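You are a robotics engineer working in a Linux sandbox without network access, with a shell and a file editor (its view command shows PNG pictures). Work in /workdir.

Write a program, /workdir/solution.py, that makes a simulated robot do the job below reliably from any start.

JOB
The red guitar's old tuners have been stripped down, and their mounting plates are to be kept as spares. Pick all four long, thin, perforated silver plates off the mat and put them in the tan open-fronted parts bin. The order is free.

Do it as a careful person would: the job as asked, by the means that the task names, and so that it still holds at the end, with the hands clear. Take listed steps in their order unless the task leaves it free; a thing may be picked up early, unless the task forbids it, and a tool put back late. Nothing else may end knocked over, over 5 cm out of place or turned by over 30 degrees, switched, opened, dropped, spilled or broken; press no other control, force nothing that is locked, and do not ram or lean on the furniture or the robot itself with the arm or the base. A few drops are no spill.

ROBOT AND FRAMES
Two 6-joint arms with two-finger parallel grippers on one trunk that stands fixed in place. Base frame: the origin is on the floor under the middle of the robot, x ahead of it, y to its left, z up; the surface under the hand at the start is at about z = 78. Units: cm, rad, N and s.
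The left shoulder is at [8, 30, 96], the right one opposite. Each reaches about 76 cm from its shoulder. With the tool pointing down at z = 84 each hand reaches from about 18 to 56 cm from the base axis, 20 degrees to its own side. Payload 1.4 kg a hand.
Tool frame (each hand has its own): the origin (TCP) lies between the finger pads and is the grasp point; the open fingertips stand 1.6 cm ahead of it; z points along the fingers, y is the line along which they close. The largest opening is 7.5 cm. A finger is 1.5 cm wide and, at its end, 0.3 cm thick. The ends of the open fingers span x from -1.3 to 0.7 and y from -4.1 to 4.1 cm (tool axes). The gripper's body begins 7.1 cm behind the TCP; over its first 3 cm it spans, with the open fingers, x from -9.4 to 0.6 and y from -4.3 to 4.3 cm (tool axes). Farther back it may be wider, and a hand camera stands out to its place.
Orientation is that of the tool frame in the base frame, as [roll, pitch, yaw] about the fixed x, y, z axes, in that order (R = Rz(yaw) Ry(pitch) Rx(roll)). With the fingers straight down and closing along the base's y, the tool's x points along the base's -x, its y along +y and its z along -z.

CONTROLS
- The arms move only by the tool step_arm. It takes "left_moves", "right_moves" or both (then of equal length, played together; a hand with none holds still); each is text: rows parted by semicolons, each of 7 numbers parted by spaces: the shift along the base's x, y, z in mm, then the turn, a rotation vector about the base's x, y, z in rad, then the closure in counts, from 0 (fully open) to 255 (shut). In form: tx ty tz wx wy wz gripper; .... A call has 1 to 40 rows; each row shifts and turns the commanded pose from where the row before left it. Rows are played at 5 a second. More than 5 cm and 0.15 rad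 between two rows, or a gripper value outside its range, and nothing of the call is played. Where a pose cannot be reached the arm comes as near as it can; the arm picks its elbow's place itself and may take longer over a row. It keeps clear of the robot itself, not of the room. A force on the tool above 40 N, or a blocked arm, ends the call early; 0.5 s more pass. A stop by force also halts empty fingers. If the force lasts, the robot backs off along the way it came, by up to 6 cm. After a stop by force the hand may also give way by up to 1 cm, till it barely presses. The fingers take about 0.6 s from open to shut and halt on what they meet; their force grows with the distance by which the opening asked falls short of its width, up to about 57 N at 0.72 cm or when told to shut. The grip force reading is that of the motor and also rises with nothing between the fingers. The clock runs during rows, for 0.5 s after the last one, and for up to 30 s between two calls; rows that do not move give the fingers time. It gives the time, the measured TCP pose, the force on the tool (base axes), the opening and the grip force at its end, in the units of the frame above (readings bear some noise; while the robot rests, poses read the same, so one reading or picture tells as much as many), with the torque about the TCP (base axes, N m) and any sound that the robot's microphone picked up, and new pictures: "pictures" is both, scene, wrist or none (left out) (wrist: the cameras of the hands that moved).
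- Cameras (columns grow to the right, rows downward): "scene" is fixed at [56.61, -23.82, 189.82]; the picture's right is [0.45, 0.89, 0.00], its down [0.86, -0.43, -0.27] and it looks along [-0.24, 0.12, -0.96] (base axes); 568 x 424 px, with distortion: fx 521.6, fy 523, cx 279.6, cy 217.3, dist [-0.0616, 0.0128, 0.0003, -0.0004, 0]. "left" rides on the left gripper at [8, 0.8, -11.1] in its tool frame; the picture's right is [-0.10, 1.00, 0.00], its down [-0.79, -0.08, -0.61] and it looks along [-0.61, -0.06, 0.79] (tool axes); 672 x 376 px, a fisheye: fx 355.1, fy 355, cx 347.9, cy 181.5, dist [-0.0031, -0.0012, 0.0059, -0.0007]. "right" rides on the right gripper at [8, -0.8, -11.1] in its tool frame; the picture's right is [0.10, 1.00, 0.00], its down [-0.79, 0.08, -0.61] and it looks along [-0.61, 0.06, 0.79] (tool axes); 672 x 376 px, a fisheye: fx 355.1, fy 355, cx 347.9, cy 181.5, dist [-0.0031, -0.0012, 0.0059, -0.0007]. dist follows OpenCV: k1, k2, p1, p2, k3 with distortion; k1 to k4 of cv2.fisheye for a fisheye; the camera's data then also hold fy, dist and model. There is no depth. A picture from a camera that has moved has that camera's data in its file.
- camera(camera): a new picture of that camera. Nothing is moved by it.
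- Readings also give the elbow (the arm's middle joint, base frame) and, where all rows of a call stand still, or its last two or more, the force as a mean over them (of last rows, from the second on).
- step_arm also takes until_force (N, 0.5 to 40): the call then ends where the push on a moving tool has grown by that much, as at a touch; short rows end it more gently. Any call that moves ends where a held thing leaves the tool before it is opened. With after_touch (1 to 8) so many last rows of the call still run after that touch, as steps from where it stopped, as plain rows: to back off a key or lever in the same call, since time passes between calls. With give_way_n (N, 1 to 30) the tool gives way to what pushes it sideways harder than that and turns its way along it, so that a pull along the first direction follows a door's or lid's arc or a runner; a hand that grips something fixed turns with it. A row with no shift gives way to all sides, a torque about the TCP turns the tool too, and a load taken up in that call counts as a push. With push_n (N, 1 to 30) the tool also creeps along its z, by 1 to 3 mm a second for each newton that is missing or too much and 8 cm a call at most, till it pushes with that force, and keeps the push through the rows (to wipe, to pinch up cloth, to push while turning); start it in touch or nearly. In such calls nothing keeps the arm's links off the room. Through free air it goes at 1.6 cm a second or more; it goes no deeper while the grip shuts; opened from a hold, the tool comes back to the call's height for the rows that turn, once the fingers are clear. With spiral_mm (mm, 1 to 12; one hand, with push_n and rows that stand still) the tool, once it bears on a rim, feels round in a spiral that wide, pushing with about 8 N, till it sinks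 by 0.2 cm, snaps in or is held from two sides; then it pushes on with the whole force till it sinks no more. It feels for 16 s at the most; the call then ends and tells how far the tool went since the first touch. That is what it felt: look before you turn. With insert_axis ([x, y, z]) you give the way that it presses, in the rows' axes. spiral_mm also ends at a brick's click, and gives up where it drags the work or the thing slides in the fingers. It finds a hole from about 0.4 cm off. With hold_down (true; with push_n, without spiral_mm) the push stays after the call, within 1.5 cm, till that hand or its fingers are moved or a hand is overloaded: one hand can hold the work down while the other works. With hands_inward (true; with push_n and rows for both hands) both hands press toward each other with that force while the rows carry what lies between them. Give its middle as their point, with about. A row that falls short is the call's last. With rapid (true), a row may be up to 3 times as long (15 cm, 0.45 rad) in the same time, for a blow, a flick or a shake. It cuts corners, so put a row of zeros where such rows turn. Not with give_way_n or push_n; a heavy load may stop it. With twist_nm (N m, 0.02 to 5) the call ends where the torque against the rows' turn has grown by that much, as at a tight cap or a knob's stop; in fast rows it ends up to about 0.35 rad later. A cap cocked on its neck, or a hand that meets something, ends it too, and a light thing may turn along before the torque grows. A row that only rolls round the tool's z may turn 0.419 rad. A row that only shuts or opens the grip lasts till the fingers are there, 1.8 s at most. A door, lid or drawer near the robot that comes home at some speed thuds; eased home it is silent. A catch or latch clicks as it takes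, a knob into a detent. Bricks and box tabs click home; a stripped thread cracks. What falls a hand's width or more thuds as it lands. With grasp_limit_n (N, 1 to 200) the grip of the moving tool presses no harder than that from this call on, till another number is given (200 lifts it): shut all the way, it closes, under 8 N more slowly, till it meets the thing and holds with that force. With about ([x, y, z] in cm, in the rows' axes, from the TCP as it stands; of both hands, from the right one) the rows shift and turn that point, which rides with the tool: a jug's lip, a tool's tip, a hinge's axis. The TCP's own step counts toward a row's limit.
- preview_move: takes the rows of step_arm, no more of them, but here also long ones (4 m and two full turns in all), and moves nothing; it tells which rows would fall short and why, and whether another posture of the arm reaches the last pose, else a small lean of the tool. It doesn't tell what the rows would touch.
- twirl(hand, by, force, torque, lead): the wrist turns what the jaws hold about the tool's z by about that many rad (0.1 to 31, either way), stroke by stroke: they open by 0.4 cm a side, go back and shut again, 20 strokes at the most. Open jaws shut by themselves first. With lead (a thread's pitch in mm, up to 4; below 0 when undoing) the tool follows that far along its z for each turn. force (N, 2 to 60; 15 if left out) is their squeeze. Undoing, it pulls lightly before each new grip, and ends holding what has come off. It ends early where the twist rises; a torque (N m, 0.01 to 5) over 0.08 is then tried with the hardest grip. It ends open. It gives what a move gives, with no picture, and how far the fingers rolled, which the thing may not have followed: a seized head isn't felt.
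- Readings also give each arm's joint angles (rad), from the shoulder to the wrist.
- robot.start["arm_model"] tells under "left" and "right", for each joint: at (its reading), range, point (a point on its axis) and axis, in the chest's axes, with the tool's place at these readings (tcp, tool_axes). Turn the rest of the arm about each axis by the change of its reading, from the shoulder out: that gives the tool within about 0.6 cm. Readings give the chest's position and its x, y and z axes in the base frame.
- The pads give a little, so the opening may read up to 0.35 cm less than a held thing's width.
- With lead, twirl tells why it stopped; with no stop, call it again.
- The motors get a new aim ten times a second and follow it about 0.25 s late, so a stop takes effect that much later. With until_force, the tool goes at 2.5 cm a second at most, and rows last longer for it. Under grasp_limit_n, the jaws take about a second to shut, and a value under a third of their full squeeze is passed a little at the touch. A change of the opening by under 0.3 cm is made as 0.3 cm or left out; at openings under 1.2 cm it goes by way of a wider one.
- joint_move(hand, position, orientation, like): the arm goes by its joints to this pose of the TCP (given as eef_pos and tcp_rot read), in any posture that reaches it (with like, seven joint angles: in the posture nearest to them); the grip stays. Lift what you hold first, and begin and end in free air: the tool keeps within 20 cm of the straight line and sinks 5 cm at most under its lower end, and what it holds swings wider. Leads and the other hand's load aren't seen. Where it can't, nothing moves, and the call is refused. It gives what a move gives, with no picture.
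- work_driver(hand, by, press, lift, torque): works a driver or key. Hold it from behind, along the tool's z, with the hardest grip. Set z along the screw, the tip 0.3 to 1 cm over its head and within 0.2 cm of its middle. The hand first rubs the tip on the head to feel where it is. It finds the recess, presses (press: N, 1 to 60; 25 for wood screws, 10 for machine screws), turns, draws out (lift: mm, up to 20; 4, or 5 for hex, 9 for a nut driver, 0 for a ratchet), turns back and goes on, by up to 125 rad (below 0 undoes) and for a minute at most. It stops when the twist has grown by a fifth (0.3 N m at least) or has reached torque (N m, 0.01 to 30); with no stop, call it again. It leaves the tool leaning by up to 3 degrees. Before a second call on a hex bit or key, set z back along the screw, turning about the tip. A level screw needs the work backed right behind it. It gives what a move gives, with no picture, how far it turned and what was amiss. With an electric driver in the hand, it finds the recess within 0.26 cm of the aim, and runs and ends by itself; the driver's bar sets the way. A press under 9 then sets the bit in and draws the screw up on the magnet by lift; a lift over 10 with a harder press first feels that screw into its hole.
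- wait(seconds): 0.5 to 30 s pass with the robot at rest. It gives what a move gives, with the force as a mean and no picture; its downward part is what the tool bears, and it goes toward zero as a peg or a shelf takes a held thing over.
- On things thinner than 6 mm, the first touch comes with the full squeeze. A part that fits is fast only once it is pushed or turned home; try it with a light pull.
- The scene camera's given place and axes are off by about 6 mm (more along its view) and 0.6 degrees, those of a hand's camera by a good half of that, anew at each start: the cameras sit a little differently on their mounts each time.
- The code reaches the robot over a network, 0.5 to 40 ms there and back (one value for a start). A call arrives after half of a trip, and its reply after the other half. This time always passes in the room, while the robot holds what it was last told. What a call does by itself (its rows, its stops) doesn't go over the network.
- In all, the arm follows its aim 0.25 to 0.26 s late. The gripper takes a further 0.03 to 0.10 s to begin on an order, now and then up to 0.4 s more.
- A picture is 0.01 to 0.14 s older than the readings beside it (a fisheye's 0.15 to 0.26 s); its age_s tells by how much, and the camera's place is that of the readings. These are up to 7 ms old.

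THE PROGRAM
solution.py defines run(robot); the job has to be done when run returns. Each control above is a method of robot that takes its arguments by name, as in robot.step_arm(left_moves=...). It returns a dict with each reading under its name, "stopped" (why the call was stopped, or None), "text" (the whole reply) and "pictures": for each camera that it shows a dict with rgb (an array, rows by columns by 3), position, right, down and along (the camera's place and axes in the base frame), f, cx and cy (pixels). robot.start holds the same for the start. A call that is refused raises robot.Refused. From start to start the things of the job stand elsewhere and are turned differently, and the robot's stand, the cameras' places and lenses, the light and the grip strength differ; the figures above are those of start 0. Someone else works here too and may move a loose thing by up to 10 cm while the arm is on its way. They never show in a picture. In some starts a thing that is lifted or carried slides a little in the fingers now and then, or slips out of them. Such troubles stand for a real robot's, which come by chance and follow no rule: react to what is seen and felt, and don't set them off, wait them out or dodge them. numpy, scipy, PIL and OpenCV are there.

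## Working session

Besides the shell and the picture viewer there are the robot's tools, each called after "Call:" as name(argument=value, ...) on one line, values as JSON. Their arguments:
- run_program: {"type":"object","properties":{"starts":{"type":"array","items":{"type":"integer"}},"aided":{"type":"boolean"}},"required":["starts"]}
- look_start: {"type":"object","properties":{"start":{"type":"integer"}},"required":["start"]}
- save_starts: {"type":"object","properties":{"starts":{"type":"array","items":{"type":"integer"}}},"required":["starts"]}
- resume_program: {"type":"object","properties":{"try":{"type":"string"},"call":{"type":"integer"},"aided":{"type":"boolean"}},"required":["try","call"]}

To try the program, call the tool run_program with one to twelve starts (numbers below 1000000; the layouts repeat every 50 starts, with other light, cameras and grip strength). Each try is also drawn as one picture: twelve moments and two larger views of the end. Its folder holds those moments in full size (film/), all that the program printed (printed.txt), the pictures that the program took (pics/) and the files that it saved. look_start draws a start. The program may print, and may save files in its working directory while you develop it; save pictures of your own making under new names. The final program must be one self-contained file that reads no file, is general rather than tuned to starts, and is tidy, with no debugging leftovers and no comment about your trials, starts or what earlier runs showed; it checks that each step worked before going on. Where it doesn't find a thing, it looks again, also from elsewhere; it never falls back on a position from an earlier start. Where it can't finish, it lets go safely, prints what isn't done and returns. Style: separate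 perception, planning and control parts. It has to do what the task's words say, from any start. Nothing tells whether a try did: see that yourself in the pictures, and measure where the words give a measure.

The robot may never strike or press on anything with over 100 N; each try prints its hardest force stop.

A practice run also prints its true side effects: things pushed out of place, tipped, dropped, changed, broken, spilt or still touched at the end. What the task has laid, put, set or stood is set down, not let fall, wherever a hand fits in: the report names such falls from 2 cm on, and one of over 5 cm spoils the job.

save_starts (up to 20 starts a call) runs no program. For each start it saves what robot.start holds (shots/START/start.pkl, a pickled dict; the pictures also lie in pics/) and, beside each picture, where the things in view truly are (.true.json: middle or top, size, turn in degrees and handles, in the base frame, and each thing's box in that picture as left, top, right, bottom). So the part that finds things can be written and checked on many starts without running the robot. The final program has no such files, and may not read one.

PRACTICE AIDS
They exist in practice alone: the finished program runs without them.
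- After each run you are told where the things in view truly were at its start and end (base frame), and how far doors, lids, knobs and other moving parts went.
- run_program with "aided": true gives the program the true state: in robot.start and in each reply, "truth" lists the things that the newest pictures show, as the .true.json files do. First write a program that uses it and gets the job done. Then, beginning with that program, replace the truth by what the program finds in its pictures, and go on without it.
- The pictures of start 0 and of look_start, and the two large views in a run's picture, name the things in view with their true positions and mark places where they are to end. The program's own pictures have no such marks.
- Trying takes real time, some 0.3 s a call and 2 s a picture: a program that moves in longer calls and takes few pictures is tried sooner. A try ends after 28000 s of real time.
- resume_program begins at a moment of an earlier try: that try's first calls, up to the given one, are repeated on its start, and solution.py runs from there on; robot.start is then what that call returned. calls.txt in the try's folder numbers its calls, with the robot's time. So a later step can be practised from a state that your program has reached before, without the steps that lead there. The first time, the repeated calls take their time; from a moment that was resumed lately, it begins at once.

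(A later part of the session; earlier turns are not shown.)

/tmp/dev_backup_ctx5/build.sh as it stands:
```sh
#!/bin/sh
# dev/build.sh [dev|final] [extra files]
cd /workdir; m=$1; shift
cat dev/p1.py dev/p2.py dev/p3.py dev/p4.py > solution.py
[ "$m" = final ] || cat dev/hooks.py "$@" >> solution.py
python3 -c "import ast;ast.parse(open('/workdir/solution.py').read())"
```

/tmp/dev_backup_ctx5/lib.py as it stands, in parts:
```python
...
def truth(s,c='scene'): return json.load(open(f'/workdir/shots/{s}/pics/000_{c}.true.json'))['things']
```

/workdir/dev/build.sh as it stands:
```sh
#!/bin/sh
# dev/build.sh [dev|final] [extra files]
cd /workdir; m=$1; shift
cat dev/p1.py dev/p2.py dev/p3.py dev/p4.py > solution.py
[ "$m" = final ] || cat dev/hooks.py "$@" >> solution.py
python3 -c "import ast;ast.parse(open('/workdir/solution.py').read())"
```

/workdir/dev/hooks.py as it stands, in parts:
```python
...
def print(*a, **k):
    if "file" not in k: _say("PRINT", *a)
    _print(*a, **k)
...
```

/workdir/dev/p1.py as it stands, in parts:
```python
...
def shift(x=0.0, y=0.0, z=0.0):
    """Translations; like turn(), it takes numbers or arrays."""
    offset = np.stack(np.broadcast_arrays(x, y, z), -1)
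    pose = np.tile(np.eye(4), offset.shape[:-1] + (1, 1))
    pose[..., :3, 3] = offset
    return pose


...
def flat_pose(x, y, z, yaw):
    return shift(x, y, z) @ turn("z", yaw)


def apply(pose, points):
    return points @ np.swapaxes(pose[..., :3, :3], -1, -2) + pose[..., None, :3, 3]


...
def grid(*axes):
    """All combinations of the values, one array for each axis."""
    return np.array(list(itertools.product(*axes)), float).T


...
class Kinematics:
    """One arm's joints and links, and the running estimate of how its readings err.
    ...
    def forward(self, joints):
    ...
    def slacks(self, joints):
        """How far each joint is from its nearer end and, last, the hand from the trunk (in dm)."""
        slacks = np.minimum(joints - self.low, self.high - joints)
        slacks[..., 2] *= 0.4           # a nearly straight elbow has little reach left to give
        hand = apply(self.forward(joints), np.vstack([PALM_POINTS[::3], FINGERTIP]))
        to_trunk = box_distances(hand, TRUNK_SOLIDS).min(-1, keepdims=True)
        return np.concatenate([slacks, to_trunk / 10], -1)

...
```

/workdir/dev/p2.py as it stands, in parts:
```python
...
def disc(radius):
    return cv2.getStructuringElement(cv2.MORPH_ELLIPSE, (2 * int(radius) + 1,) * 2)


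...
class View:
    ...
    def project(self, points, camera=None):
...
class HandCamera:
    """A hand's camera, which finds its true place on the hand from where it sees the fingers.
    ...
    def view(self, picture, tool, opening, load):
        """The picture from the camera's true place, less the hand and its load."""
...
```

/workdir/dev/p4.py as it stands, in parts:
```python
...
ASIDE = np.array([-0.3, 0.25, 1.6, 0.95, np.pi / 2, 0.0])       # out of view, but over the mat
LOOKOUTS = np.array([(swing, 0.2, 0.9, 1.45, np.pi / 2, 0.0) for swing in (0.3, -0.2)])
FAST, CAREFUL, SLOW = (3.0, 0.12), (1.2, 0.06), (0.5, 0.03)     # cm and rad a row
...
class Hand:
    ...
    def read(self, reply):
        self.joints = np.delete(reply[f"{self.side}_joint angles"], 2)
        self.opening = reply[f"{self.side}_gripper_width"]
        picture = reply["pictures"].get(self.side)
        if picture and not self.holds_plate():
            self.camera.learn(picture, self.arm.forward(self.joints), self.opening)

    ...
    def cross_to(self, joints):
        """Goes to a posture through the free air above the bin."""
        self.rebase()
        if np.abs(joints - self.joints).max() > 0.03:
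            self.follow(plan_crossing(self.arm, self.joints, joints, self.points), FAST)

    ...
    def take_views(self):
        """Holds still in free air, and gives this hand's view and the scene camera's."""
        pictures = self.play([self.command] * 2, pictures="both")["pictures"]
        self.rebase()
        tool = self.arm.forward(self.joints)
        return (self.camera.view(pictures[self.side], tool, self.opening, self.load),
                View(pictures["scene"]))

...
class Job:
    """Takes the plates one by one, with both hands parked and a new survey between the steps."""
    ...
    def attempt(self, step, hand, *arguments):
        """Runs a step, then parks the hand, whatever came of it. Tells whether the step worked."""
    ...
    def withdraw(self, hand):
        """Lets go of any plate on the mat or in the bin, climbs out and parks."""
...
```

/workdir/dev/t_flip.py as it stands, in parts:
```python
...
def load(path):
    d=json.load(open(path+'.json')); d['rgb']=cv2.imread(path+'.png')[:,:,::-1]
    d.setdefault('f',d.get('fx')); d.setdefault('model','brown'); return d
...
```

```bash
cd /workdir; grep HINT runs/022*/log.txt | head -20 | cut -c1-120; ls runs/022_start151/pics | grep -E "left|right" | grep png | head -8; python3 - <<'E'
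import cv2,glob,numpy as np
ims=[]
for s in (151,157):
    fs=[f for f in sorted(glob.glob(f'/workdir/runs/022_start{s}/pics/*.png')) if 'scene' not in f and '000' not in f][:4]
    ims.append(np.hstack([cv2.resize(cv2.imread(f),(400,224)) for f in fs]))
cv2.imwrite('/workdir/dev/a.png',np.vstack(ims))
E
```

```text
runs/022_start151/log.txt: 16.3 #7 HINT False
runs/022_start151/log.txt: 27.6 #11 HINT False
runs/022_start151/log.txt: 37.8 #15 HINT False
runs/022_start151/log.txt: 46.7 #19 HINT False
runs/022_start151/log.txt: 56.9 #24 HINT False
runs/022_start151/log.txt: 68.2 #28 HINT False
runs/022_start151/log.txt: 78.3 #32 HINT False
runs/022_start151/log.txt: 87.2 #36 HINT False
runs/022_start151/log.txt: 97.3 #41 HINT False
runs/022_start151/log.txt:108.7 #45 HINT False
runs/022_start151/log.txt:118.9 #49 HINT False
runs/022_start151/log.txt:127.8 #53 HINT False
runs/022_start155/log.txt: 16.4 #7 HINT False
runs/022_start155/log.txt: 27.9 #11 HINT False
runs/022_start155/log.txt: 38.0 #15 HINT False
runs/022_start155/log.txt: 46.9 #19 HINT False
runs/022_start155/log.txt: 57.0 #24 HINT False
runs/022_start155/log.txt: 68.3 #28 HINT False
runs/022_start155/log.txt: 78.4 #32 HINT False
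runs/022_start155/log.txt: 87.3 #36 HINT False
000_left.png
000_right.png
010_left.png
016_right.png
021_left.png
025_right.png
031_left.png
037_right.png
```

View /workdir/dev/a.png

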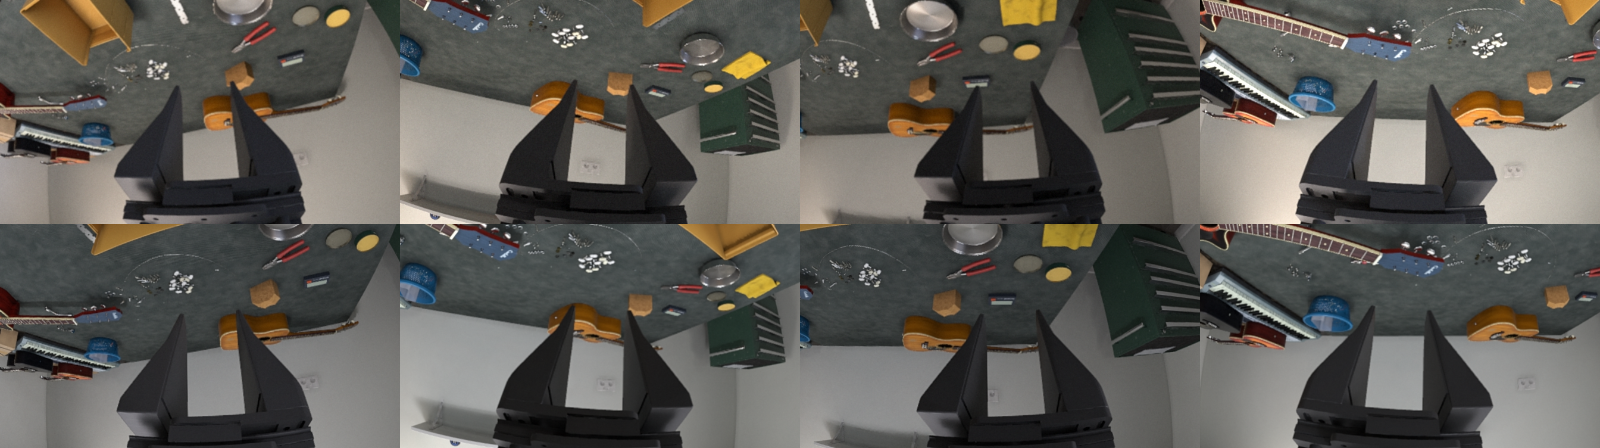

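```bash
cd /workdir; cat > dev/t_lookout.py <<'E'
import sys,pickle; sys.path.insert(0,'/workdir/dev'); import lib
exec(''.join(open('/workdir/dev/p%d.py'%i).read() for i in (1,2,3,4)))
np.set_printoptions(precision=2,suppress=True,linewidth=200)
for s in range(20):
    b=[t for t in lib.truth(s) if t['name']=='parts bin'][0]; print(np.round(b['centre'][:2]),end=' ')
st=lib.load(0); arm=Kinematics(st,'left'); print(arm.low,arm.high)
pic=st['pictures']['left']; q0=np.delete(st['left_joint angles'],2); tool=arm.forward(q0)
v=HandCamera().view(pic,tool,3.6,None); mount=np.linalg.inv(tool)@v.camera
free=cv2.erode(v.open,disc(12),borderValue=0)
rng=np.random.default_rng(0)
x,y,yaw=grid(np.arange(32,58,6),np.arange(-12,30,6),(0,np.pi/2)); bins=flat_pose(x,y,78,yaw)
corners=grid((-11.7,0,11.7),(-7.5,7.5),(0,12.5)).T; pts=apply(bins,corners)
Q=rng.uniform([-0.9,-0.6,0.6,0.6,0.9,-1.8],[1.0,0.9,1.9,1.45,2.2,1.8],(150000,6))
T=arm.forward(Q); ok=(T[:,2,3]>104)&(T[:,1,3]>0); Q=Q[ok]; Q=Q[arm.slacks(Q).min(1)>0.1]; T=arm.forward(Q); print(len(Q))
S=[]
for t in T:
    px=v.project(pts.reshape(-1,3),t@mount).astype(int); ins=(px[:,0]>=0)&(px[:,0]<672)&(px[:,1]>=0)&(px[:,1]<376)
    S.append((ins&(free[np.clip(px[:,1],0,375),np.clip(px[:,0],0,671)]>.5)).reshape(len(bins),-1).all(1))
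S=np.array(S); left=np.ones(len(bins),bool)
for k in range(4):
    i=np.argmax((S&left).sum(1)); print(Q[i],T[i][:3,3],(T[i]@mount)[:3,3],S[i].sum(),(S[i]&left).sum(),len(bins)); left&=~S[i]
E
python3 dev/t_lookout.py
```

```text
[ 33. -24.] [44. -9.] [50. -0.] [46.  4.] [52.  5.] [45. -3.] [52.  2.] [42.  5.] [44.  1.] [52.  9.] [51. -6.] [51.  7.] [41.  4.] [43. -3.] [43. -3.] [55.  4.] [42. -5.] [43. -3.] [48.  7.] [48.  2.] [-2.58 -1.54  0.5  -1.54  0.03 -2.06] [3.02 2.06 3.05 1.54 3.11 2.06]
73557
[-0.88 -0.17  1.48  1.19  0.92 -1.47] [ 32.39  51.44 115.22] [ 20.8   57.99 118.27] 45 45 70
[-0.8  -0.14  1.5   1.28  1.04 -1.51] [ 31.85  49.8  111.91] [ 21.18  56.85 116.71] 28 20 70
[ 0.83 -0.37  0.94  1.15  1.87 -1.62] [ 27.8   19.59 141.49] [ 22.6   31.87 144.44] 19 3 70
[-0.86 -0.41  1.36  1.36  1.41 -1.43] [ 21.36  50.57 122.44] [  9.15  51.25 128.53] 6 2 70
```

```bash
cd /workdir; python3 - <<'E'
s=open('dev/t_lookout.py').read()
s=s.replace("np.arange(-12,30,6)","np.arange(-12,16,6)").replace("Q=rng.uniform([-0.9,-0.6,0.6,0.6,0.9,-1.8],[1.0,0.9,1.9,1.45,2.2,1.8],(150000,6))","Q=rng.uniform([-1.0,-0.6,0.6,0.8,0.7,-1.85],[1.0,0.5,1.7,1.44,2.2,-0.8],(120000,6)).round(1)")
s=s[:s.index("for k in range(4)")]+'''
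C=(T@mount)[:,:3,3]; steep=(C[:,2]-84)/np.linalg.norm(C-(45,0,84),axis=1)
for lo in (0.45,0.6,0.7,0.8,0.85):
    i=np.argmax(S.sum(1)*(steep>lo)); print(lo,Q[i],T[i][:3,3],C[i],S[i].sum(),len(bins),steep[i].round(2)); print(S[i].reshape(5,5,2).sum(-1))
'''
open('dev/t_lookout.py','w').write(s)
E
python3 dev/t_lookout.py
```

```text
[ 33. -24.] [44. -9.] [50. -0.] [46.  4.] [52.  5.] [45. -3.] [52.  2.] [42.  5.] [44.  1.] [52.  9.] [51. -6.] [51.  7.] [41.  4.] [43. -3.] [43. -3.] [55.  4.] [42. -5.] [43. -3.] [48.  7.] [48.  2.] [-2.58 -1.54  0.5  -1.54  0.03 -2.06] [3.02 2.06 3.05 1.54 3.11 2.06]
84333
0.45 [-0.8 -0.4  1.4  1.4  0.8 -1.6] [ 29.    41.57 122.18] [ 18.77  50.32 124.48] 44 50 0.58
[[2 2 1 1 1]
 [2 2 2 2 2]
 [2 2 2 2 1]
 [2 2 2 2 1]
 [2 2 2 2 1]]
0.6 [ 0.4 -0.6  1.2  1.4  1.9 -1.1] [ 23.39  32.52 130.48] [ 12.86  40.83 133.06] 41 50 0.69
[[2 2 1 0 0]
 [2 2 2 2 1]
 [2 2 2 2 1]
 [2 2 2 2 1]
 [2 2 2 2 1]]
0.7 [ 0.2 -0.5  1.   1.4  1.7 -1.3] [ 24.46  32.74 134.88] [ 14.21  41.43 137.33] 39 50 0.72
[[2 1 0 0 0]
 [2 2 2 0 0]
 [2 2 2 2 2]
 [2 2 2 2 2]
 [2 2 2 2 2]]
0.8 [ 0.8 -0.4  0.8  1.4  1.8 -1.8] [ 24.25  22.63 141.05] [ 19.79  34.42 146.33] 33 50 0.83
[[0 0 0 2 1]
 [0 0 2 2 1]
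 [0 2 2 2 1]
 [2 2 2 2 2]
 [2 2 2 2 0]]
0.85 [ 1.  -0.3  0.8  1.4  2.  -1.8] [ 26.26  18.49 139.84] [ 21.99  29.63 146.49] 26 50 0.86
[[0 0 0 1 1]
 [0 0 0 2 2]
 [0 0 2 2 2]
 [0 2 2 2 2]
 [0 2 2 2 0]]
```

```bash
cd /workdir; python3 - <<'E'
def sub(f,a,b):
    s=open(f).read(); assert s.count(a)==1,(f,a,s.count(a)); open(f,'w').write(s.replace(a,b))
sub('dev/p4.py',"LOOKOUTS = np.array([(swing, 0.2, 0.9, 1.45, np.pi / 2, 0.0) for swing in (0.3, -0.2)])",
"LOOKOUTS = np.array([(0.8, -0.4, 0.8, 1.38, 1.8, -1.8), (0.4, -0.6, 1.2, 1.38, 1.9, -1.1)])")
E
cat > dev/h_lookouts.py <<'E'


def run(robot):
    job = Job(robot); out = []
    for hand in job.hands.values(): job.attempt(job.rise, hand)
    scene = robot.camera(camera="scene")["pictures"]["scene"]
    for posture, hand in itertools.product(LOOKOUTS, job.hands.values()):
        hand.cross_to(posture); v = hand.take_views()[0]
        out.append((v.lens, v.camera, v.open)); job.withdraw(hand)
    _pickle.dump((scene, out), open("lookouts.pkl", "wb"))
E
dev/build.sh dev dev/h_lookouts.py
```

```text
(no output)
```

Call:
run_program(starts=[200,201,207,215,218], aided=true)

```text
start 200: the program ran to its end; ended at 60 s after 17 calls; force stops 0; side effects: none; picture: runs/023_start200/film.png
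truly, at the start (base frame, cm): tuner plate middle [31.0, -45.5, 78.2], turned -66.0 degrees; parts bin middle [33.4, -23.7, 84.2], turned -157.0 degrees; tuner plate middle [21.6, -36.8, 78.2], turned -75.0 degrees; tuner plate middle [54.7, -21.4, 78.2], turned -55.0 degrees; tuner plate middle [39.5, -1.6, 78.2], turned -151.0 degrees; red guitar low E-string tuning key middle [19.7, -71.2, 85.0], turned to 0.0 degrees (shut 0.0, open 360.0); red guitar A-string tuning key middle [23.5, -70.6, 84.5], turned to 0.0 degrees (shut 0.0, open 360.0); low E tuner middle [20.6, -73.7, 85.0], turned to -0.0 degrees (shut -1.0, open 1.0); low E string post middle [21.1, -73.7, 86.7], turned to -0.0 degrees (shut 0.0, open 360.0); A tuner middle [24.3, -73.1, 84.4], turned to -0.0 degrees (shut -1.0, open 1.0); A string post middle [24.9, -73.2, 86.2], turned to -0.0 degrees (shut 0.0, open 360.0); loose string post middle [33.1, -65.7, 78.3], turned 151.0 degrees; tuner washer middle [28.2, -73.4, 78.0], turned 37.0 degrees; high E string post middle [21.8, -78.6, 86.7], turned to 0.0 degrees (shut 0.0, open 360.0); B string post middle [25.5, -78.2, 86.2], turned to 0.0 degrees (shut 0.0, open 360.0); tuner washer middle [33.6, -70.7, 78.0], turned -135.0 degrees
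truly, at the end (base frame, cm): tuner plate middle [31.0, -45.5, 78.2], turned -66.0 degrees; parts bin middle [33.4, -23.7, 84.2], turned -157.0 degrees; tuner plate middle [21.6, -36.8, 78.2], turned -75.0 degrees; tuner plate middle [54.7, -21.4, 78.2], turned -55.0 degrees; tuner plate middle [39.5, -1.6, 78.2], turned -151.0 degrees; red guitar low E-string tuning key middle [19.7, -71.2, 85.0], turned to 0.0 degrees (shut 0.0, open 360.0); low E string post middle [21.1, -73.7, 86.7], turned to -0.0 degrees (shut 0.0, open 360.0); red guitar A-string tuning key middle [23.5, -70.6, 84.5], turned to 0.0 degrees (shut 0.0, open 360.0); A string post middle [24.9, -73.2, 86.2], turned to -0.0 degrees (shut 0.0, open 360.0); high E string post middle [21.8, -78.6, 86.7], turned to 0.0 degrees (shut 0.0, open 360.0); A tuner middle [24.3, -73.1, 84.4], turned to -0.0 degrees (shut -1.0, open 1.0); red guitar D-string tuning key middle [27.3, -69.9, 83.9], turned to 0.0 degrees (shut 0.0, open 360.0); D string post middle [28.7, -72.5, 85.7], turned to -0.0 degrees (shut 0.0, open 360.0); B string post middle [25.5, -78.2, 86.2], turned to 0.0 degrees (shut 0.0, open 360.0); G string post middle [29.4, -77.9, 85.7], turned to 0.0 degrees (shut 0.0, open 360.0); tuner washer middle [27.6, -70.5, 78.0], turned 94.0 degrees
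truly, parts that move: red guitar low E-string tuning key turns from 0 (shut) to 360 (open) degrees: 0 at the start, 0 to 0 on the way, 0 at the end; red guitar A-string tuning key turns from 0 (shut) to 360 (open) degrees: 0 at the start, 0 to 0 on the way, 0 at the end; low E tuner turns from -1 (shut) to 1 (open) degrees: -0 at the start, -0 to -0 on the way, -0 at the end; low E string post turns from 0 (shut) to 360 (open) degrees: -0 at the start, -0 to -0 on the way, -0 at the end; A tuner turns from -1 (shut) to 1 (open) degrees: -0 at the start, -0 to -0 on the way, -0 at the end; A string post turns from 0 (shut) to 360 (open) degrees: -0 at the start, -0 to -0 on the way, -0 at the end; high E string post turns from 0 (shut) to 360 (open) degrees: 0 at the start, 0 to 0 on the way, 0 at the end; B string post turns from 0 (shut) to 360 (open) degrees: 0 at the start, 0 to 0 on the way, 0 at the end

start 201: the program crashed; ended at 54 s after 15 calls; force stops 0; side effects: none; picture: runs/023_start201/film.png
truly, at the start (base frame, cm): tuner plate middle [48.3, -24.9, 78.2], turned 18.0 degrees; parts bin middle [44.5, -9.0, 84.2], turned 76.0 degrees; tuner plate middle [27.4, -20.9, 78.2], turned -90.0 degrees; tuner plate middle [62.7, 6.1, 78.2], turned 169.0 degrees; tuner plate middle [38.2, 9.6, 78.2], turned 128.0 degrees; stock tuner key middle [40.2, -11.7, 79.6], turned to 0.0 degrees (shut 0.0, open 360.0); stock tuner key middle [36.8, -10.7, 79.6], turned to 0.0 degrees (shut 0.0, open 360.0); stock tuner middle [40.6, -9.4, 79.5], turned -49.0 degrees; stock tuner middle [36.4, -8.4, 79.5], turned -31.0 degrees; stock tuner key middle [41.9, -6.4, 79.6], turned to 0.0 degrees (shut 0.0, open 360.0); stock tuner key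 middle [38.5, -5.3, 79.6], turned to 0.0 degrees (shut 0.0, open 360.0); stock tuner middle [41.9, -4.1, 79.5], turned -40.0 degrees; stock tuner middle [37.8, -3.1, 79.5], turned -22.0 degrees; steel parts dish middle [66.0, 22.0, 80.1], turned -90.0 degrees; polishing cloth middle [64.0, 48.0, 78.7], its own corners [[55.2, 53.3, 78.3], [57.1, 39.8, 78.6], [72.9, 41.7, 78.7], [70.8, 56.5, 78.4]], 95% lying open; loose string post middle [73.9, -27.4, 78.3], turned -151.0 degrees
truly, at the end (base frame, cm): tuner plate middle [48.3, -24.9, 78.2], turned 18.0 degrees; parts bin middle [44.5, -9.0, 84.2], turned 76.0 degrees; tuner plate middle [27.4, -20.9, 78.2], turned -90.0 degrees; tuner plate middle [62.7, 6.1, 78.2], turned 169.0 degrees; tuner plate middle [38.2, 9.6, 78.2], turned 128.0 degrees
truly, parts that move: stock tuner key turns from 0 (shut) to 360 (open) degrees: 0 at the start, 0 to 0 on the way, 0 at the end; stock tuner key turns from 0 (shut) to 360 (open) degrees: 0 at the start, 0 to 0 on the way, 0 at the end; stock tuner key turns from 0 (shut) to 360 (open) degrees: 0 at the start, 0 to 0 on the way, 0 at the end; stock tuner key turns from 0 (shut) to 360 (open) degrees: 0 at the start, 0 to 0 on the way, 0 at the end; red guitar low E-string tuning key turns from 0 (shut) to 360 (open) degrees: 0 at the start, 0 to 0 on the way, 0 at the end; red guitar A-string tuning key turns from 0 (shut) to 360 (open) degrees: 0 at the start, 0 to 0 on the way, 0 at the end
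Traceback (most recent call last):
  File "solution.py", line 1760, in run
    hand.cross_to(posture); v = hand.take_views()[0]
    ~~~~~~~~~~~~~^^^^^^^^^
  File "solution.py", line 1362, in cross_to
    self.follow(plan_crossing(self.arm, self.joints, joints, self.points), FAST)
    ~~~~~~~~~~~^^^^^^^^^^^^^^^^^^^^^^^^^^^^^^^^^^^^^^^^^^^^^^^^^^^^^^^^^^^^^^^^^
  File "solution.py", line 1349, in follow
    self.play(commands)
    ~~~~~~~~~^^^^^^^^^^
  File "solution.py", line 1686, in outer
    r = inner(self, *a, **k)
  File "solution.py", line 1329, in play
    raise Setback(trouble)
<run_path>.Setback: the arm fell short of its aim

start 207: the program crashed; ended at 17 s after 6 calls; force stops 0; side effects: none; picture: runs/023_start207/film.png
truly, at the start (base frame, cm): tuner plate middle [48.8, -15.5, 78.2], turned -9.0 degrees; parts bin middle [42.5, 4.7, 84.2], turned -9.0 degrees; tuner plate middle [29.4, -13.8, 78.2], turned 148.0 degrees; tuner plate middle [45.3, 24.6, 78.2], turned -162.0 degrees; tuner plate middle [28.2, 25.5, 78.2], turned -73.0 degrees; stock tuner key middle [40.1, 12.2, 79.6], turned to 0.0 degrees (shut 0.0, open 360.0); stock tuner middle [42.3, 12.8, 79.5], turned -116.0 degrees; stock tuner key middle [45.6, 11.0, 79.6], turned to 0.0 degrees (shut 0.0, open 360.0); stock tuner middle [47.7, 11.9, 79.5], turned -107.0 degrees; stock tuner key middle [39.4, 8.7, 79.6], turned to 0.0 degrees (shut 0.0, open 360.0); stock tuner middle [41.7, 8.6, 79.5], turned -134.0 degrees; stock tuner key middle [44.8, 7.5, 79.6], turned to 0.0 degrees (shut 0.0, open 360.0); stock tuner middle [47.1, 7.8, 79.5], turned -125.0 degrees; steel parts dish middle [66.0, 32.0, 80.1], turned -90.0 degrees; red guitar low E-string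 tuning key middle [69.3, -41.4, 85.0], turned to 0.0 degrees (shut 0.0, open 360.0); red guitar A-string tuning key middle [71.5, -38.3, 84.5], turned to 0.0 degrees (shut 0.0, open 360.0)
truly, at the end (base frame, cm): tuner plate middle [48.8, -15.5, 78.2], turned -9.0 degrees; parts bin middle [42.5, 4.7, 84.2], turned -9.0 degrees; tuner plate middle [29.4, -13.8, 78.2], turned 148.0 degrees; tuner plate middle [45.3, 24.6, 78.2], turned -162.0 degrees; tuner plate middle [28.2, 25.5, 78.2], turned -73.0 degrees; red guitar's saddle middle [34.7, -94.8, 88.3], turned -128.0 degrees; red cutaway guitar middle [54.2, -69.4, 83.3], turned -128.0 degrees
truly, parts that move: stock tuner key turns from 0 (shut) to 360 (open) degrees: 0 at the start, 0 to 0 on the way, 0 at the end; stock tuner key turns from 0 (shut) to 360 (open) degrees: 0 at the start, 0 to 0 on the way, 0 at the end; stock tuner key turns from 0 (shut) to 360 (open) degrees: 0 at the start, 0 to 0 on the way, 0 at the end; stock tuner key turns from 0 (shut) to 360 (open) degrees: 0 at the start, 0 to 0 on the way, 0 at the end; red guitar low E-string tuning key turns from 0 (shut) to 360 (open) degrees: 0 at the start, 0 to 0 on the way, 0 at the end; red guitar A-string tuning key turns from 0 (shut) to 360 (open) degrees: 0 at the start, 0 to 0 on the way, 0 at the end; low E tuner turns from -1 (shut) to 1 (open) degrees: -0 at the start, -0 to -0 on the way, -0 at the end; low E string post turns from 0 (shut) to 360 (open) degrees: -0 at the start, -0 to -0 on the way, -0 at the end
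Traceback (most recent call last):
  File "solution.py", line 1760, in run
    hand.cross_to(posture); v = hand.take_views()[0]
    ~~~~~~~~~~~~~^^^^^^^^^
  File "solution.py", line 1362, in cross_to
    self.follow(plan_crossing(self.arm, self.joints, joints, self.points), FAST)
    ~~~~~~~~~~~^^^^^^^^^^^^^^^^^^^^^^^^^^^^^^^^^^^^^^^^^^^^^^^^^^^^^^^^^^^^^^^^^
  File "solution.py", line 1349, in follow
    self.play(commands)
    ~~~~~~~~~^^^^^^^^^^
  File "solution.py", line 1686, in outer
    r = inner(self, *a, **k)
  File "solution.py", line 1329, in play
    raise Setback(trouble)
<run_path>.Setback: the arm fell short of its aim

start 215: the program ran to its end; ended at 61 s after 17 calls; force stops 0; side effects: none; picture: runs/023_start215/film.png
truly, at the start (base frame, cm): tuner plate middle [64.6, -14.9, 78.2], turned 17.0 degrees; parts bin middle [54.8, 4.5, 84.2], turned 66.0 degrees; tuner plate middle [45.5, -12.8, 78.2], turned -12.0 degrees; tuner plate middle [54.7, 24.3, 78.2], turned 179.0 degrees; tuner plate middle [56.1, 28.1, 78.2], turned 0.0 degrees; stock tuner middle [49.2, 11.4, 79.5], turned -32.0 degrees; stock tuner key middle [49.5, 9.1, 79.6], turned to 0.0 degrees (shut 0.0, open 360.0); stock tuner middle [53.0, 9.8, 79.5], turned -50.0 degrees; stock tuner middle [47.0, 6.4, 79.5], turned -41.0 degrees; stock tuner key middle [52.7, 7.5, 79.6], turned to 0.0 degrees (shut 0.0, open 360.0); stock tuner key middle [47.0, 4.1, 79.6], turned to 0.0 degrees (shut 0.0, open 360.0); stock tuner middle [50.8, 4.8, 79.5], turned -59.0 degrees; stock tuner key middle [50.1, 2.6, 79.6], turned to 0.0 degrees (shut 0.0, open 360.0); steel parts dish middle [71.0, 32.0, 80.1], turned -90.0 degrees; red guitar low E-string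 tuning key middle [74.3, -41.4, 85.0], turned to 0.0 degrees (shut 0.0, open 360.0); red guitar A-string tuning key middle [76.5, -38.3, 84.5], turned to 0.0 degrees (shut 0.0, open 360.0)
truly, at the end (base frame, cm): tuner plate middle [64.6, -14.9, 78.2], turned 17.0 degrees; parts bin middle [54.8, 4.5, 84.2], turned 66.0 degrees; tuner plate middle [45.5, -12.8, 78.2], turned -12.0 degrees; tuner plate middle [54.7, 24.3, 78.2], turned 179.0 degrees; tuner plate middle [56.1, 28.1, 78.2], turned 0.0 degrees; red cutaway guitar middle [59.2, -69.4, 83.3], turned -128.0 degrees
truly, parts that move: stock tuner key turns from 0 (shut) to 360 (open) degrees: 0 at the start, 0 to 0 on the way, 0 at the end; stock tuner key turns from 0 (shut) to 360 (open) degrees: 0 at the start, 0 to 0 on the way, 0 at the end; stock tuner key turns from 0 (shut) to 360 (open) degrees: 0 at the start, 0 to 0 on the way, 0 at the end; stock tuner key turns from 0 (shut) to 360 (open) degrees: 0 at the start, 0 to 0 on the way, 0 at the end; red guitar low E-string tuning key turns from 0 (shut) to 360 (open) degrees: 0 at the start, 0 to 0 on the way, 0 at the end; red guitar A-string tuning key turns from 0 (shut) to 360 (open) degrees: 0 at the start, 0 to 0 on the way, 0 at the end; low E tuner turns from -1 (shut) to 1 (open) degrees: -0 at the start, -0 to -0 on the way, -0 at the end; red guitar D-string tuning key turns from 0 (shut) to 360 (open) degrees: 0 at the start, 0 to 0 on the way, 0 at the end

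start 218: the program crashed; ended at 17 s after 6 calls; force stops 0; side effects: none; picture: runs/023_start218/film.png
truly, at the start (base frame, cm): tuner plate middle [50.6, -9.9, 78.2], turned -60.0 degrees; parts bin middle [48.0, 7.0, 84.2], turned -90.0 degrees; tuner plate middle [39.4, -4.1, 78.2], turned -6.0 degrees; tuner plate middle [60.1, 22.9, 78.2], turned 139.0 degrees; tuner plate middle [29.3, 25.1, 78.2], turned 74.0 degrees; stock tuner key middle [51.5, 10.7, 79.6], turned to 0.0 degrees (shut 0.0, open 360.0); stock tuner middle [51.7, 8.4, 79.5], turned 145.0 degrees; stock tuner key middle [55.0, 10.6, 79.6], turned to 0.0 degrees (shut 0.0, open 360.0); stock tuner middle [55.9, 8.4, 79.5], turned 163.0 degrees; steel parts dish middle [66.0, 37.0, 80.1], turned -90.0 degrees; stock tuner key middle [51.1, 5.2, 79.6], turned to 0.0 degrees (shut 0.0, open 360.0); red guitar low E-string tuning key middle [69.3, -36.4, 85.0], turned to 0.0 degrees (shut 0.0, open 360.0); stock tuner key middle [54.7, 4.9, 79.6], turned to 0.0 degrees (shut 0.0, open 360.0); stock tuner middle [51.8, 2.9, 79.5], turned 154.0 degrees; red guitar A-string tuning key middle [71.5, -33.3, 84.5], turned to 0.0 degrees (shut 0.0, open 360.0); stock tuner middle [56.0, 3.0, 79.5], turned 172.0 degrees
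truly, at the end (base frame, cm): tuner plate middle [50.6, -9.9, 78.2], turned -60.0 degrees; parts bin middle [48.0, 7.0, 84.2], turned -90.0 degrees; tuner plate middle [39.4, -4.1, 78.2], turned -6.0 degrees; tuner plate middle [60.1, 22.9, 78.2], turned 139.0 degrees; tuner plate middle [29.3, 25.1, 78.2], turned 74.0 degrees; red guitar's saddle middle [34.7, -89.8, 88.3], turned -128.0 degrees; red cutaway guitar middle [54.2, -64.4, 83.3], turned -128.0 degrees
truly, parts that move: stock tuner key turns from 0 (shut) to 360 (open) degrees: 0 at the start, 0 to 0 on the way, 0 at the end; stock tuner key turns from 0 (shut) to 360 (open) degrees: 0 at the start, 0 to 0 on the way, 0 at the end; stock tuner key turns from 0 (shut) to 360 (open) degrees: 0 at the start, 0 to 0 on the way, 0 at the end; red guitar low E-string tuning key turns from 0 (shut) to 360 (open) degrees: 0 at the start, 0 to 0 on the way, 0 at the end; stock tuner key turns from 0 (shut) to 360 (open) degrees: 0 at the start, 0 to 0 on the way, 0 at the end; red guitar A-string tuning key turns from 0 (shut) to 360 (open) degrees: 0 at the start, 0 to 0 on the way, 0 at the end; low E tuner turns from -1 (shut) to 1 (open) degrees: -0 at the start, -0 to -0 on the way, -0 at the end; low E string post turns from 0 (shut) to 360 (open) degrees: -0 at the start, -0 to -0 on the way, -0 at the end
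Traceback (most recent call last):
  File "solution.py", line 1760, in run
    hand.cross_to(posture); v = hand.take_views()[0]
    ~~~~~~~~~~~~~^^^^^^^^^
  File "solution.py", line 1362, in cross_to
    self.follow(plan_crossing(self.arm, self.joints, joints, self.points), FAST)
    ~~~~~~~~~~~^^^^^^^^^^^^^^^^^^^^^^^^^^^^^^^^^^^^^^^^^^^^^^^^^^^^^^^^^^^^^^^^^
  File "solution.py", line 1349, in follow
    self.play(commands)
    ~~~~~~~~~^^^^^^^^^^
  File "solution.py", line 1686, in outer
    r = inner(self, *a, **k)
  File "solution.py", line 1329, in play
    raise Setback(trouble)
<run_path>.Setback: the arm fell short of its aim
```

```bash
cd /workdir; for s in 201 207 218 200; do echo == $s; cut -c1-330 runs/023_start$s/log.txt;  cut -c1-200 runs/023_start$s/trace.txt; done
```

```text
== 201
 10.3 #0 rebase [ 0.    0.    0.56 -0.64  0.    0.  ]
 17.8 #0 rebase [ 4.12  0.   -0.46  0.94  3.84  0.  ]
 24.4 #0 rebase [-0.22  0.    0.86 -0.54  0.    0.  ]
 31.9 #0 rebase [-0.92  0.44 -2.86  2.34  0.    0.  ]
 38.6 #0 rebase [0.02 0.   0.   0.04 0.   1.6 ]
 44.5 #0 rebase [-0.44  0.    0.    0.    0.   -1.1 ]
 49.5 #0 rebase [ 0.44 -0.08  3.26 -1.94  0.    0.6 ]
  1.3 #0 l tip [40.   29.93 94.08] cmd-tip [0.01 0.08 0.51] dq [-0.2  -1.26 -0.86  0.42  0.   -0.2 ] q [ 0.01  0.43  1.4   1.31  1.58 -0.  ] F [0.1, -0.6, -2.0]
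  5.2 #0 l tip [12.4  67.53 98.41] cmd-tip [ 0.07 -0.13 -0.15] dq [ 0.2  -0.86  1.3  -1.4   0.08  0.7 ] q [-1.41  0.1   1.69  0.86  1.56 -0.  ] F [1.3, 6.1, 2.9]
  6.4 #0 r tip [ 39.88 -30.06  94.16] cmd-tip [0.03 0.01 0.44] dq [-0.   -0.76 -1.25  0.7   0.    0.2 ] q [ 0.    0.42  1.4   1.31  1.58 -0.01] F [0.7, 0.3, -3.1]
 10.3 #0 r tip [ 12.73 -67.61  98.2 ] cmd-tip [-0.26  0.18 -0.07] dq [-0.7  -1.4   1.6  -1.3  -0.22  0.  ] q [-1.4   0.1   1.69  0.86  1.57  0.01] F [1.4, -4.1, 1.2]
 16.9 #0 l tip [ 25.05  22.21 141.55] cmd-tip [-0.03  0.09 -0.04] dq [ 4.6  1.2 -2.6  2.1  5.4  0.5] q [ 0.76 -0.42  0.81  1.37  1.75 -1.81] F [1.8, 0.9, 0.7]
 17.8 #0 l tip [ 25.09  22.31 141.55] cmd-tip [-0.06 -0.02 -0.05] dq [ 4.6  1.2 -2.6  2.1  4.8  0.5] q [ 0.76 -0.42  0.81  1.37  1.76 -1.81] F [1.6, 1.1, 0.4]
 24.4 #0 l tip [12.24 67.52 97.76] cmd-tip [ 0.24 -0.06 -0.43] dq [ 0.5   1.9  -1.5   1.2   0.28  2.4 ] q [-1.41  0.09  1.72  0.83  1.56 -0.02] F [0.8, 1.6, 2.4]
 31.0 #0 r tip [ 24.8  -22.23 141.54] cmd-tip [ 0.07 -0.25  0.04] dq [-1.4  2.4 -5.   3.5 -0.2 -0.4] q [ 0.82 -0.44  0.83  1.35  1.81 -1.8 ] F [1.0, -2.2, 2.2]
 31.9 #0 r tip [ 24.8  -22.23 141.54] cmd-tip [ 0.07 -0.25  0.04] dq [-1.4  2.4 -5.   3.5 -0.2 -0.4] q [ 0.82 -0.44  0.83  1.35  1.81 -1.8 ] F [1.0, -0.4, 0.0]
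 38.6 #0 r tip [ 12.13 -68.02  97.76] cmd-tip [ 0.28  0.53 -0.66] dq [ 0.92 -1.64  4.   -2.7   0.28  1.4 ] q [-1.41  0.14  1.66  0.87  1.56 -0.01] F [-0.6, 0.6, 2.9]
 43.5 #0 l tip [ 24.39  32.36 130.52] cmd-tip [0.04 0.22 0.06] dq [-0.72  0.4  -0.8   0.36  0.4  -1.9 ] q [ 0.41 -0.61  1.19  1.39  1.9  -1.09] F [0.9, 0.3, 0.4]
 44.5 #0 l tip [ 24.38  32.36 130.51] cmd-tip [0.05 0.21 0.07] dq [-0.92  0.4  -0.8   0.26  0.2  -1.9 ] q [ 0.41 -0.61  1.19  1.39  1.9  -1.09] F [0.7, 1.0, -0.1]
 49.5 #0 l tip [12.33 67.49 97.76] cmd-tip [ 0.08 -0.02 -0.42] dq [-0.18  1.2  -0.5   0.1  -0.62  0.8 ] q [-1.4   0.1   1.71  0.84  1.57 -0.  ] F [1.5, 1.1, 3.0]
== 207
  1.3 #0 l tip [39.87 30.01 93.98] cmd-tip [ 0.03 -0.01  0.62] dq [ 0.   -0.96 -1.71  1.17  0.    0.2 ] q [ 0.01  0.43  1.41  1.31  1.58 -0.01] F [-4.0, -0.7, -2.7]
  5.2 #0 l tip [12.38 67.65 98.08] cmd-tip [ 0.09 -0.24  0.06] dq [ 0.2  -1.26  0.9  -0.6  -0.12  0.7 ] q [-1.41  0.1   1.69  0.85  1.57 -0.  ] F [1.0, 4.0, 1.5]
  6.3 #0 r tip [ 39.93 -29.63  94.01] cmd-tip [-0.1  -0.1   0.58] dq [-0.2  -2.16  0.07 -0.02  0.2  -0.  ] q [ 0.01  0.44  1.39  1.32  1.56 -0.01] F [-2.3, -0.4, -2.6]
 10.2 #0 r tip [ 12.09 -67.43  98.46] cmd-tip [ 0.17 -0.02 -0.1 ] dq [ 0.4   0.04  0.   -0.7   0.08  0.5 ] q [-1.41  0.08  1.7   0.85  1.58  0.  ] F [3.6, -6.7, 2.7]
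== 218
  1.3 #0 l tip [39.98 30.04 94.08] cmd-tip [-0.07  0.07  0.51] dq [-0.2  -1.49 -0.52  0.41  0.    0.  ] q [ 0.    0.43  1.4   1.31  1.58 -0.01] F [2.6, -0.7, -1.5]
  5.2 #0 l tip [12.54 67.37 98.4 ] cmd-tip [-0.09  0.03 -0.06] dq [-0.2  -0.59  0.7  -1.3   0.28  0.8 ] q [-1.4   0.09  1.7   0.86  1.56 -0.  ] F [0.6, -0.6, -0.7]
  6.4 #0 r tip [ 39.8  -30.05  94.01] cmd-tip [ 0.1  -0.07  0.58] dq [-0.2  -0.89 -1.65  0.84  0.    0.  ] q [-0.    0.42  1.41  1.31  1.57 -0.01] F [3.8, -1.1, -0.8]
 10.3 #0 r tip [ 12.3  -67.69  98.16] cmd-tip [-0.07  0.22 -0.03] dq [ 0.   -1.5   1.6  -1.3   0.28  0.5 ] q [-1.4   0.11  1.69  0.86  1.57  0.  ] F [1.1, -4.0, 1.2]
== 200
 17.3 #0 rebase [1.42 0.   0.   0.94 0.74 0.  ]
 31.4 #0 rebase [2.32 0.   0.   0.   2.34 0.  ]
 38.0 #0 rebase [ 0.    0.44 -0.76  0.74  0.    0.6 ]
 44.1 #0 rebase [-4.12  0.    0.   -0.08 -3.44 -1.8 ]
 49.1 #0 rebase [ 0.    0.    0.66 -0.84  0.    0.  ]
  1.3 #0 l tip [39.93 30.01 94.06] cmd-tip [ 0.1  -0.04  0.52] dq [ 0.1  -1.43 -0.76 -0.02  0.    0.2 ] q [ 0.    0.43  1.4   1.31  1.57 -0.01] F [-4.5, -0.3, -4.3]
  5.3 #0 l tip [12.42 67.57 98.27] cmd-tip [ 0.03 -0.15  0.07] dq [ 0.   -1.23  0.9  -0.9  -0.12  0.7 ] q [-1.4   0.1   1.69  0.85  1.57 -0.  ] F [0.5, 7.2, 2.5]
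  6.5 #0 r tip [ 18.79 -62.46  94.11] cmd-tip [-0.01 -0.13  0.5 ] dq [-0.2  -1.48 -0.53 -0.3   0.   -0.3 ] q [-1.08  0.39  1.46  1.31  1.58 -1.08] F [-0.1, 1.8, -2.8]
  9.6 #0 r tip [ 12.74 -67.58  98.26] cmd-tip [-0.29  0.17  0.09] dq [-0.7  -0.88  0.2   0.1   0.08  0.5 ] q [-1.4   0.09  1.7   0.84  1.56  0.  ] F [0.8, -4.6, 2.3]
 16.4 #0 l tip [ 25.07  22.44 141.71] cmd-tip [-0.17 -0.03 -0.13] dq [ 2.1   0.67 -2.1   2.1   1.5   0.  ] q [ 0.78 -0.42  0.81  1.37  1.79 -1.8 ] F [-0.9, -0.3, 3.6]
 17.3 #0 l tip [ 25.05  22.36 141.7 ] cmd-tip [-0.14  0.04 -0.12] dq [ 1.9   0.67 -2.1   2.1   1.7   0.  ] q [ 0.78 -0.42  0.81  1.37  1.79 -1.8 ] F [0.7, -1.2, 2.4]
 23.9 #0 l tip [12.31 67.33 97.55] cmd-tip [ 0.15  0.14 -0.2 ] dq [ 0.4   2.4  -2.9   1.9   0.48  1.4 ] q [-1.41  0.09  1.73  0.83  1.56 -0.01] F [2.3, 3.4, 2.9]
 30.5 #0 r tip [ 25.03 -22.3  141.57] cmd-tip [-0.02 -0.   -0.04] dq [ 3.   0.6 -1.4  1.1  3.3  0. ] q [ 0.77 -0.41  0.8   1.38  1.77 -1.8 ] F [-0.4, -0.3, 4.5]
 31.4 #0 r tip [ 24.95 -22.32 141.6 ] cmd-tip [ 0.06  0.02 -0.07] dq [ 2.8  0.8 -1.4  1.1  3.3  0. ] q [ 0.78 -0.42  0.8   1.38  1.77 -1.8 ] F [1.1, -0.6, 2.2]
 38.0 #0 r tip [ 12.53 -67.51  98.13] cmd-tip [-0.07  0.05 -0.77] dq [-0.3   0.8   1.4  -1.6  -0.12  0.8 ] q [-1.4   0.1   1.69  0.86  1.57 -0.  ] F [-0.1, -2.2, 2.7]
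 43.2 #0 l tip [ 24.39  32.53 130.81] cmd-tip [-0.05  0.1  -0.05] dq [-4.8  -0.7   0.36 -0.84 -4.7  -2.6 ] q [ 0.45 -0.6   1.18  1.4   1.95 -1.08] F [-0.1, 0.0, 4.8]
 44.1 #0 l tip [ 24.4   32.51 130.79] cmd-tip [-0.05  0.11 -0.04] dq [-4.6  -0.7   0.36 -0.84 -4.4  -2.6 ] q [ 0.45 -0.6   1.18  1.4   1.95 -1.08] F [0.4, -1.0, 1.5]
 49.1 #0 l tip [12.37 67.6  97.84] cmd-tip [ 0.09 -0.09 -0.5 ] dq [ 0.52  0.5   0.76 -0.96  0.82  1.2 ] q [-1.41  0.11  1.7   0.85  1.55 -0.01] F [-0.1, -4.0, -0.2]
 54.1 #0 r tip [ 24.39 -32.47 130.75] cmd-tip [ 0.05 -0.13 -0.08] dq [-0.4  0.7 -1.   0.9  0.4 -0.9] q [ 0.41 -0.62  1.19  1.38  1.9  -1.1 ] F [1.1, -1.2, -3.0]
 55.0 #0 r tip [ 24.37 -32.48 130.71] cmd-tip [ 0.07 -0.13 -0.04] dq [-0.4  0.7 -1.   0.7  0.4 -0.9] q [ 0.41 -0.62  1.19  1.38  1.9  -1.1 ] F [0.0, -1.0, -1.9]
 60.0 #0 r tip [ 12.25 -67.66  97.88] cmd-tip [ 0.17  0.19 -0.52] dq [ 0.3   1.2  -0.3   0.5  -0.12  1.5 ] q [-1.41  0.1   1.71  0.84  1.57 -0.01] F [0.7, -1.8, 2.4]
```

```bash
cd /workdir; python3 - <<'E'
s=open('dev/t_lookout.py').read()
s=s.replace("T=arm.forward(Q); ok=(T[:,2,3]>104)&(T[:,1,3]>0)","T=arm.forward(Q); W=(T@shift(*-np.array(arm.TOOL)))[:,:3,3]-arm.base; ok=(T[:,2,3]>104)&(T[:,1,3]>0)&(np.hypot(W[:,0],W[:,1])>17)").replace("Q=rng.uniform([-1.0,-0.6,0.6,0.8,0.7,-1.85],[1.0,0.5,1.7,1.44,2.2,-0.8],(120000,6))","Q=rng.uniform([-1.3,-0.5,0.7,0.8,0.6,-1.85],[1.0,0.7,1.7,1.44,2.2,-0.6],(150000,6))")
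open('dev/t_lookout.py','w').write(s)
E
python3 dev/t_lookout.py | tail -32
```

```text
[ 33. -24.] [44. -9.] [50. -0.] [46.  4.] [52.  5.] [45. -3.] [52.  2.] [42.  5.] [44.  1.] [52.  9.] [51. -6.] [51.  7.] [41.  4.] [43. -3.] [43. -3.] [55.  4.] [42. -5.] [43. -3.] [48.  7.] [48.  2.] [-2.58 -1.54  0.5  -1.54  0.03 -2.06] [3.02 2.06 3.05 1.54 3.11 2.06]
73112
0.45 [-1.  -0.2  1.4  1.4  0.8 -1.6] [ 28.81  49.91 117.22] [ 17.3   56.85 119.65] 45 50 0.49
[[1 1 1 1 1]
 [2 2 2 2 2]
 [2 2 2 2 2]
 [2 2 2 2 2]
 [2 2 2 2 2]]
0.6 [-0.6 -0.1  0.9  1.4  0.8 -1.7] [ 36.52  40.63 130.94] [ 28.25  51.13 133.73] 40 50 0.68
[[2 2 0 0 0]
 [2 2 2 1 0]
 [2 2 2 2 2]
 [2 2 2 2 2]
 [2 2 2 2 1]]
0.7 [-0.4 -0.1  1.   1.2  0.8 -1.7] [ 41.01  35.62 131.39] [ 34.73  47.45 134.08] 36 50 0.72
[[2 2 0 0 0]
 [2 2 2 0 0]
 [2 2 2 2 0]
 [2 2 2 2 2]
 [2 2 2 2 0]]
0.8 [-0.1 -0.1  0.8  1.2  1.  -1.7] [ 39.59  28.03 137.73] [ 34.21  40.16 140.98] 27 50 0.81
[[1 2 0 0 0]
 [1 2 1 0 0]
 [2 2 2 0 0]
 [2 2 2 0 0]
 [2 2 2 2 0]]
0.85 [ 0.4 -0.1  0.8  1.2  1.5 -1.6] [ 38.2   19.87 137.14] [ 32.85  31.71 141.38] 23 50 0.86
[[1 1 0 0 0]
 [2 2 0 0 0]
 [2 2 1 0 0]
 [2 2 2 0 0]
 [2 2 2 0 0]]
```

```bash
cd /workdir; python3 - <<'E'
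def sub(f,a,b):
    s=open(f).read(); assert s.count(a)==1,(f,a,s.count(a)); open(f,'w').write(s.replace(a,b))
sub('dev/p4.py',"(0.8, -0.4, 0.8, 1.38, 1.8, -1.8), (0.4, -0.6, 1.2, 1.38, 1.9, -1.1)","(-0.6, -0.1, 0.9, 1.4, 0.8, -1.7), (-1.0, -0.2, 1.4, 1.4, 0.8, -1.6)")
E
dev/build.sh dev dev/h_lookouts.py
```

```text
(no output)
```

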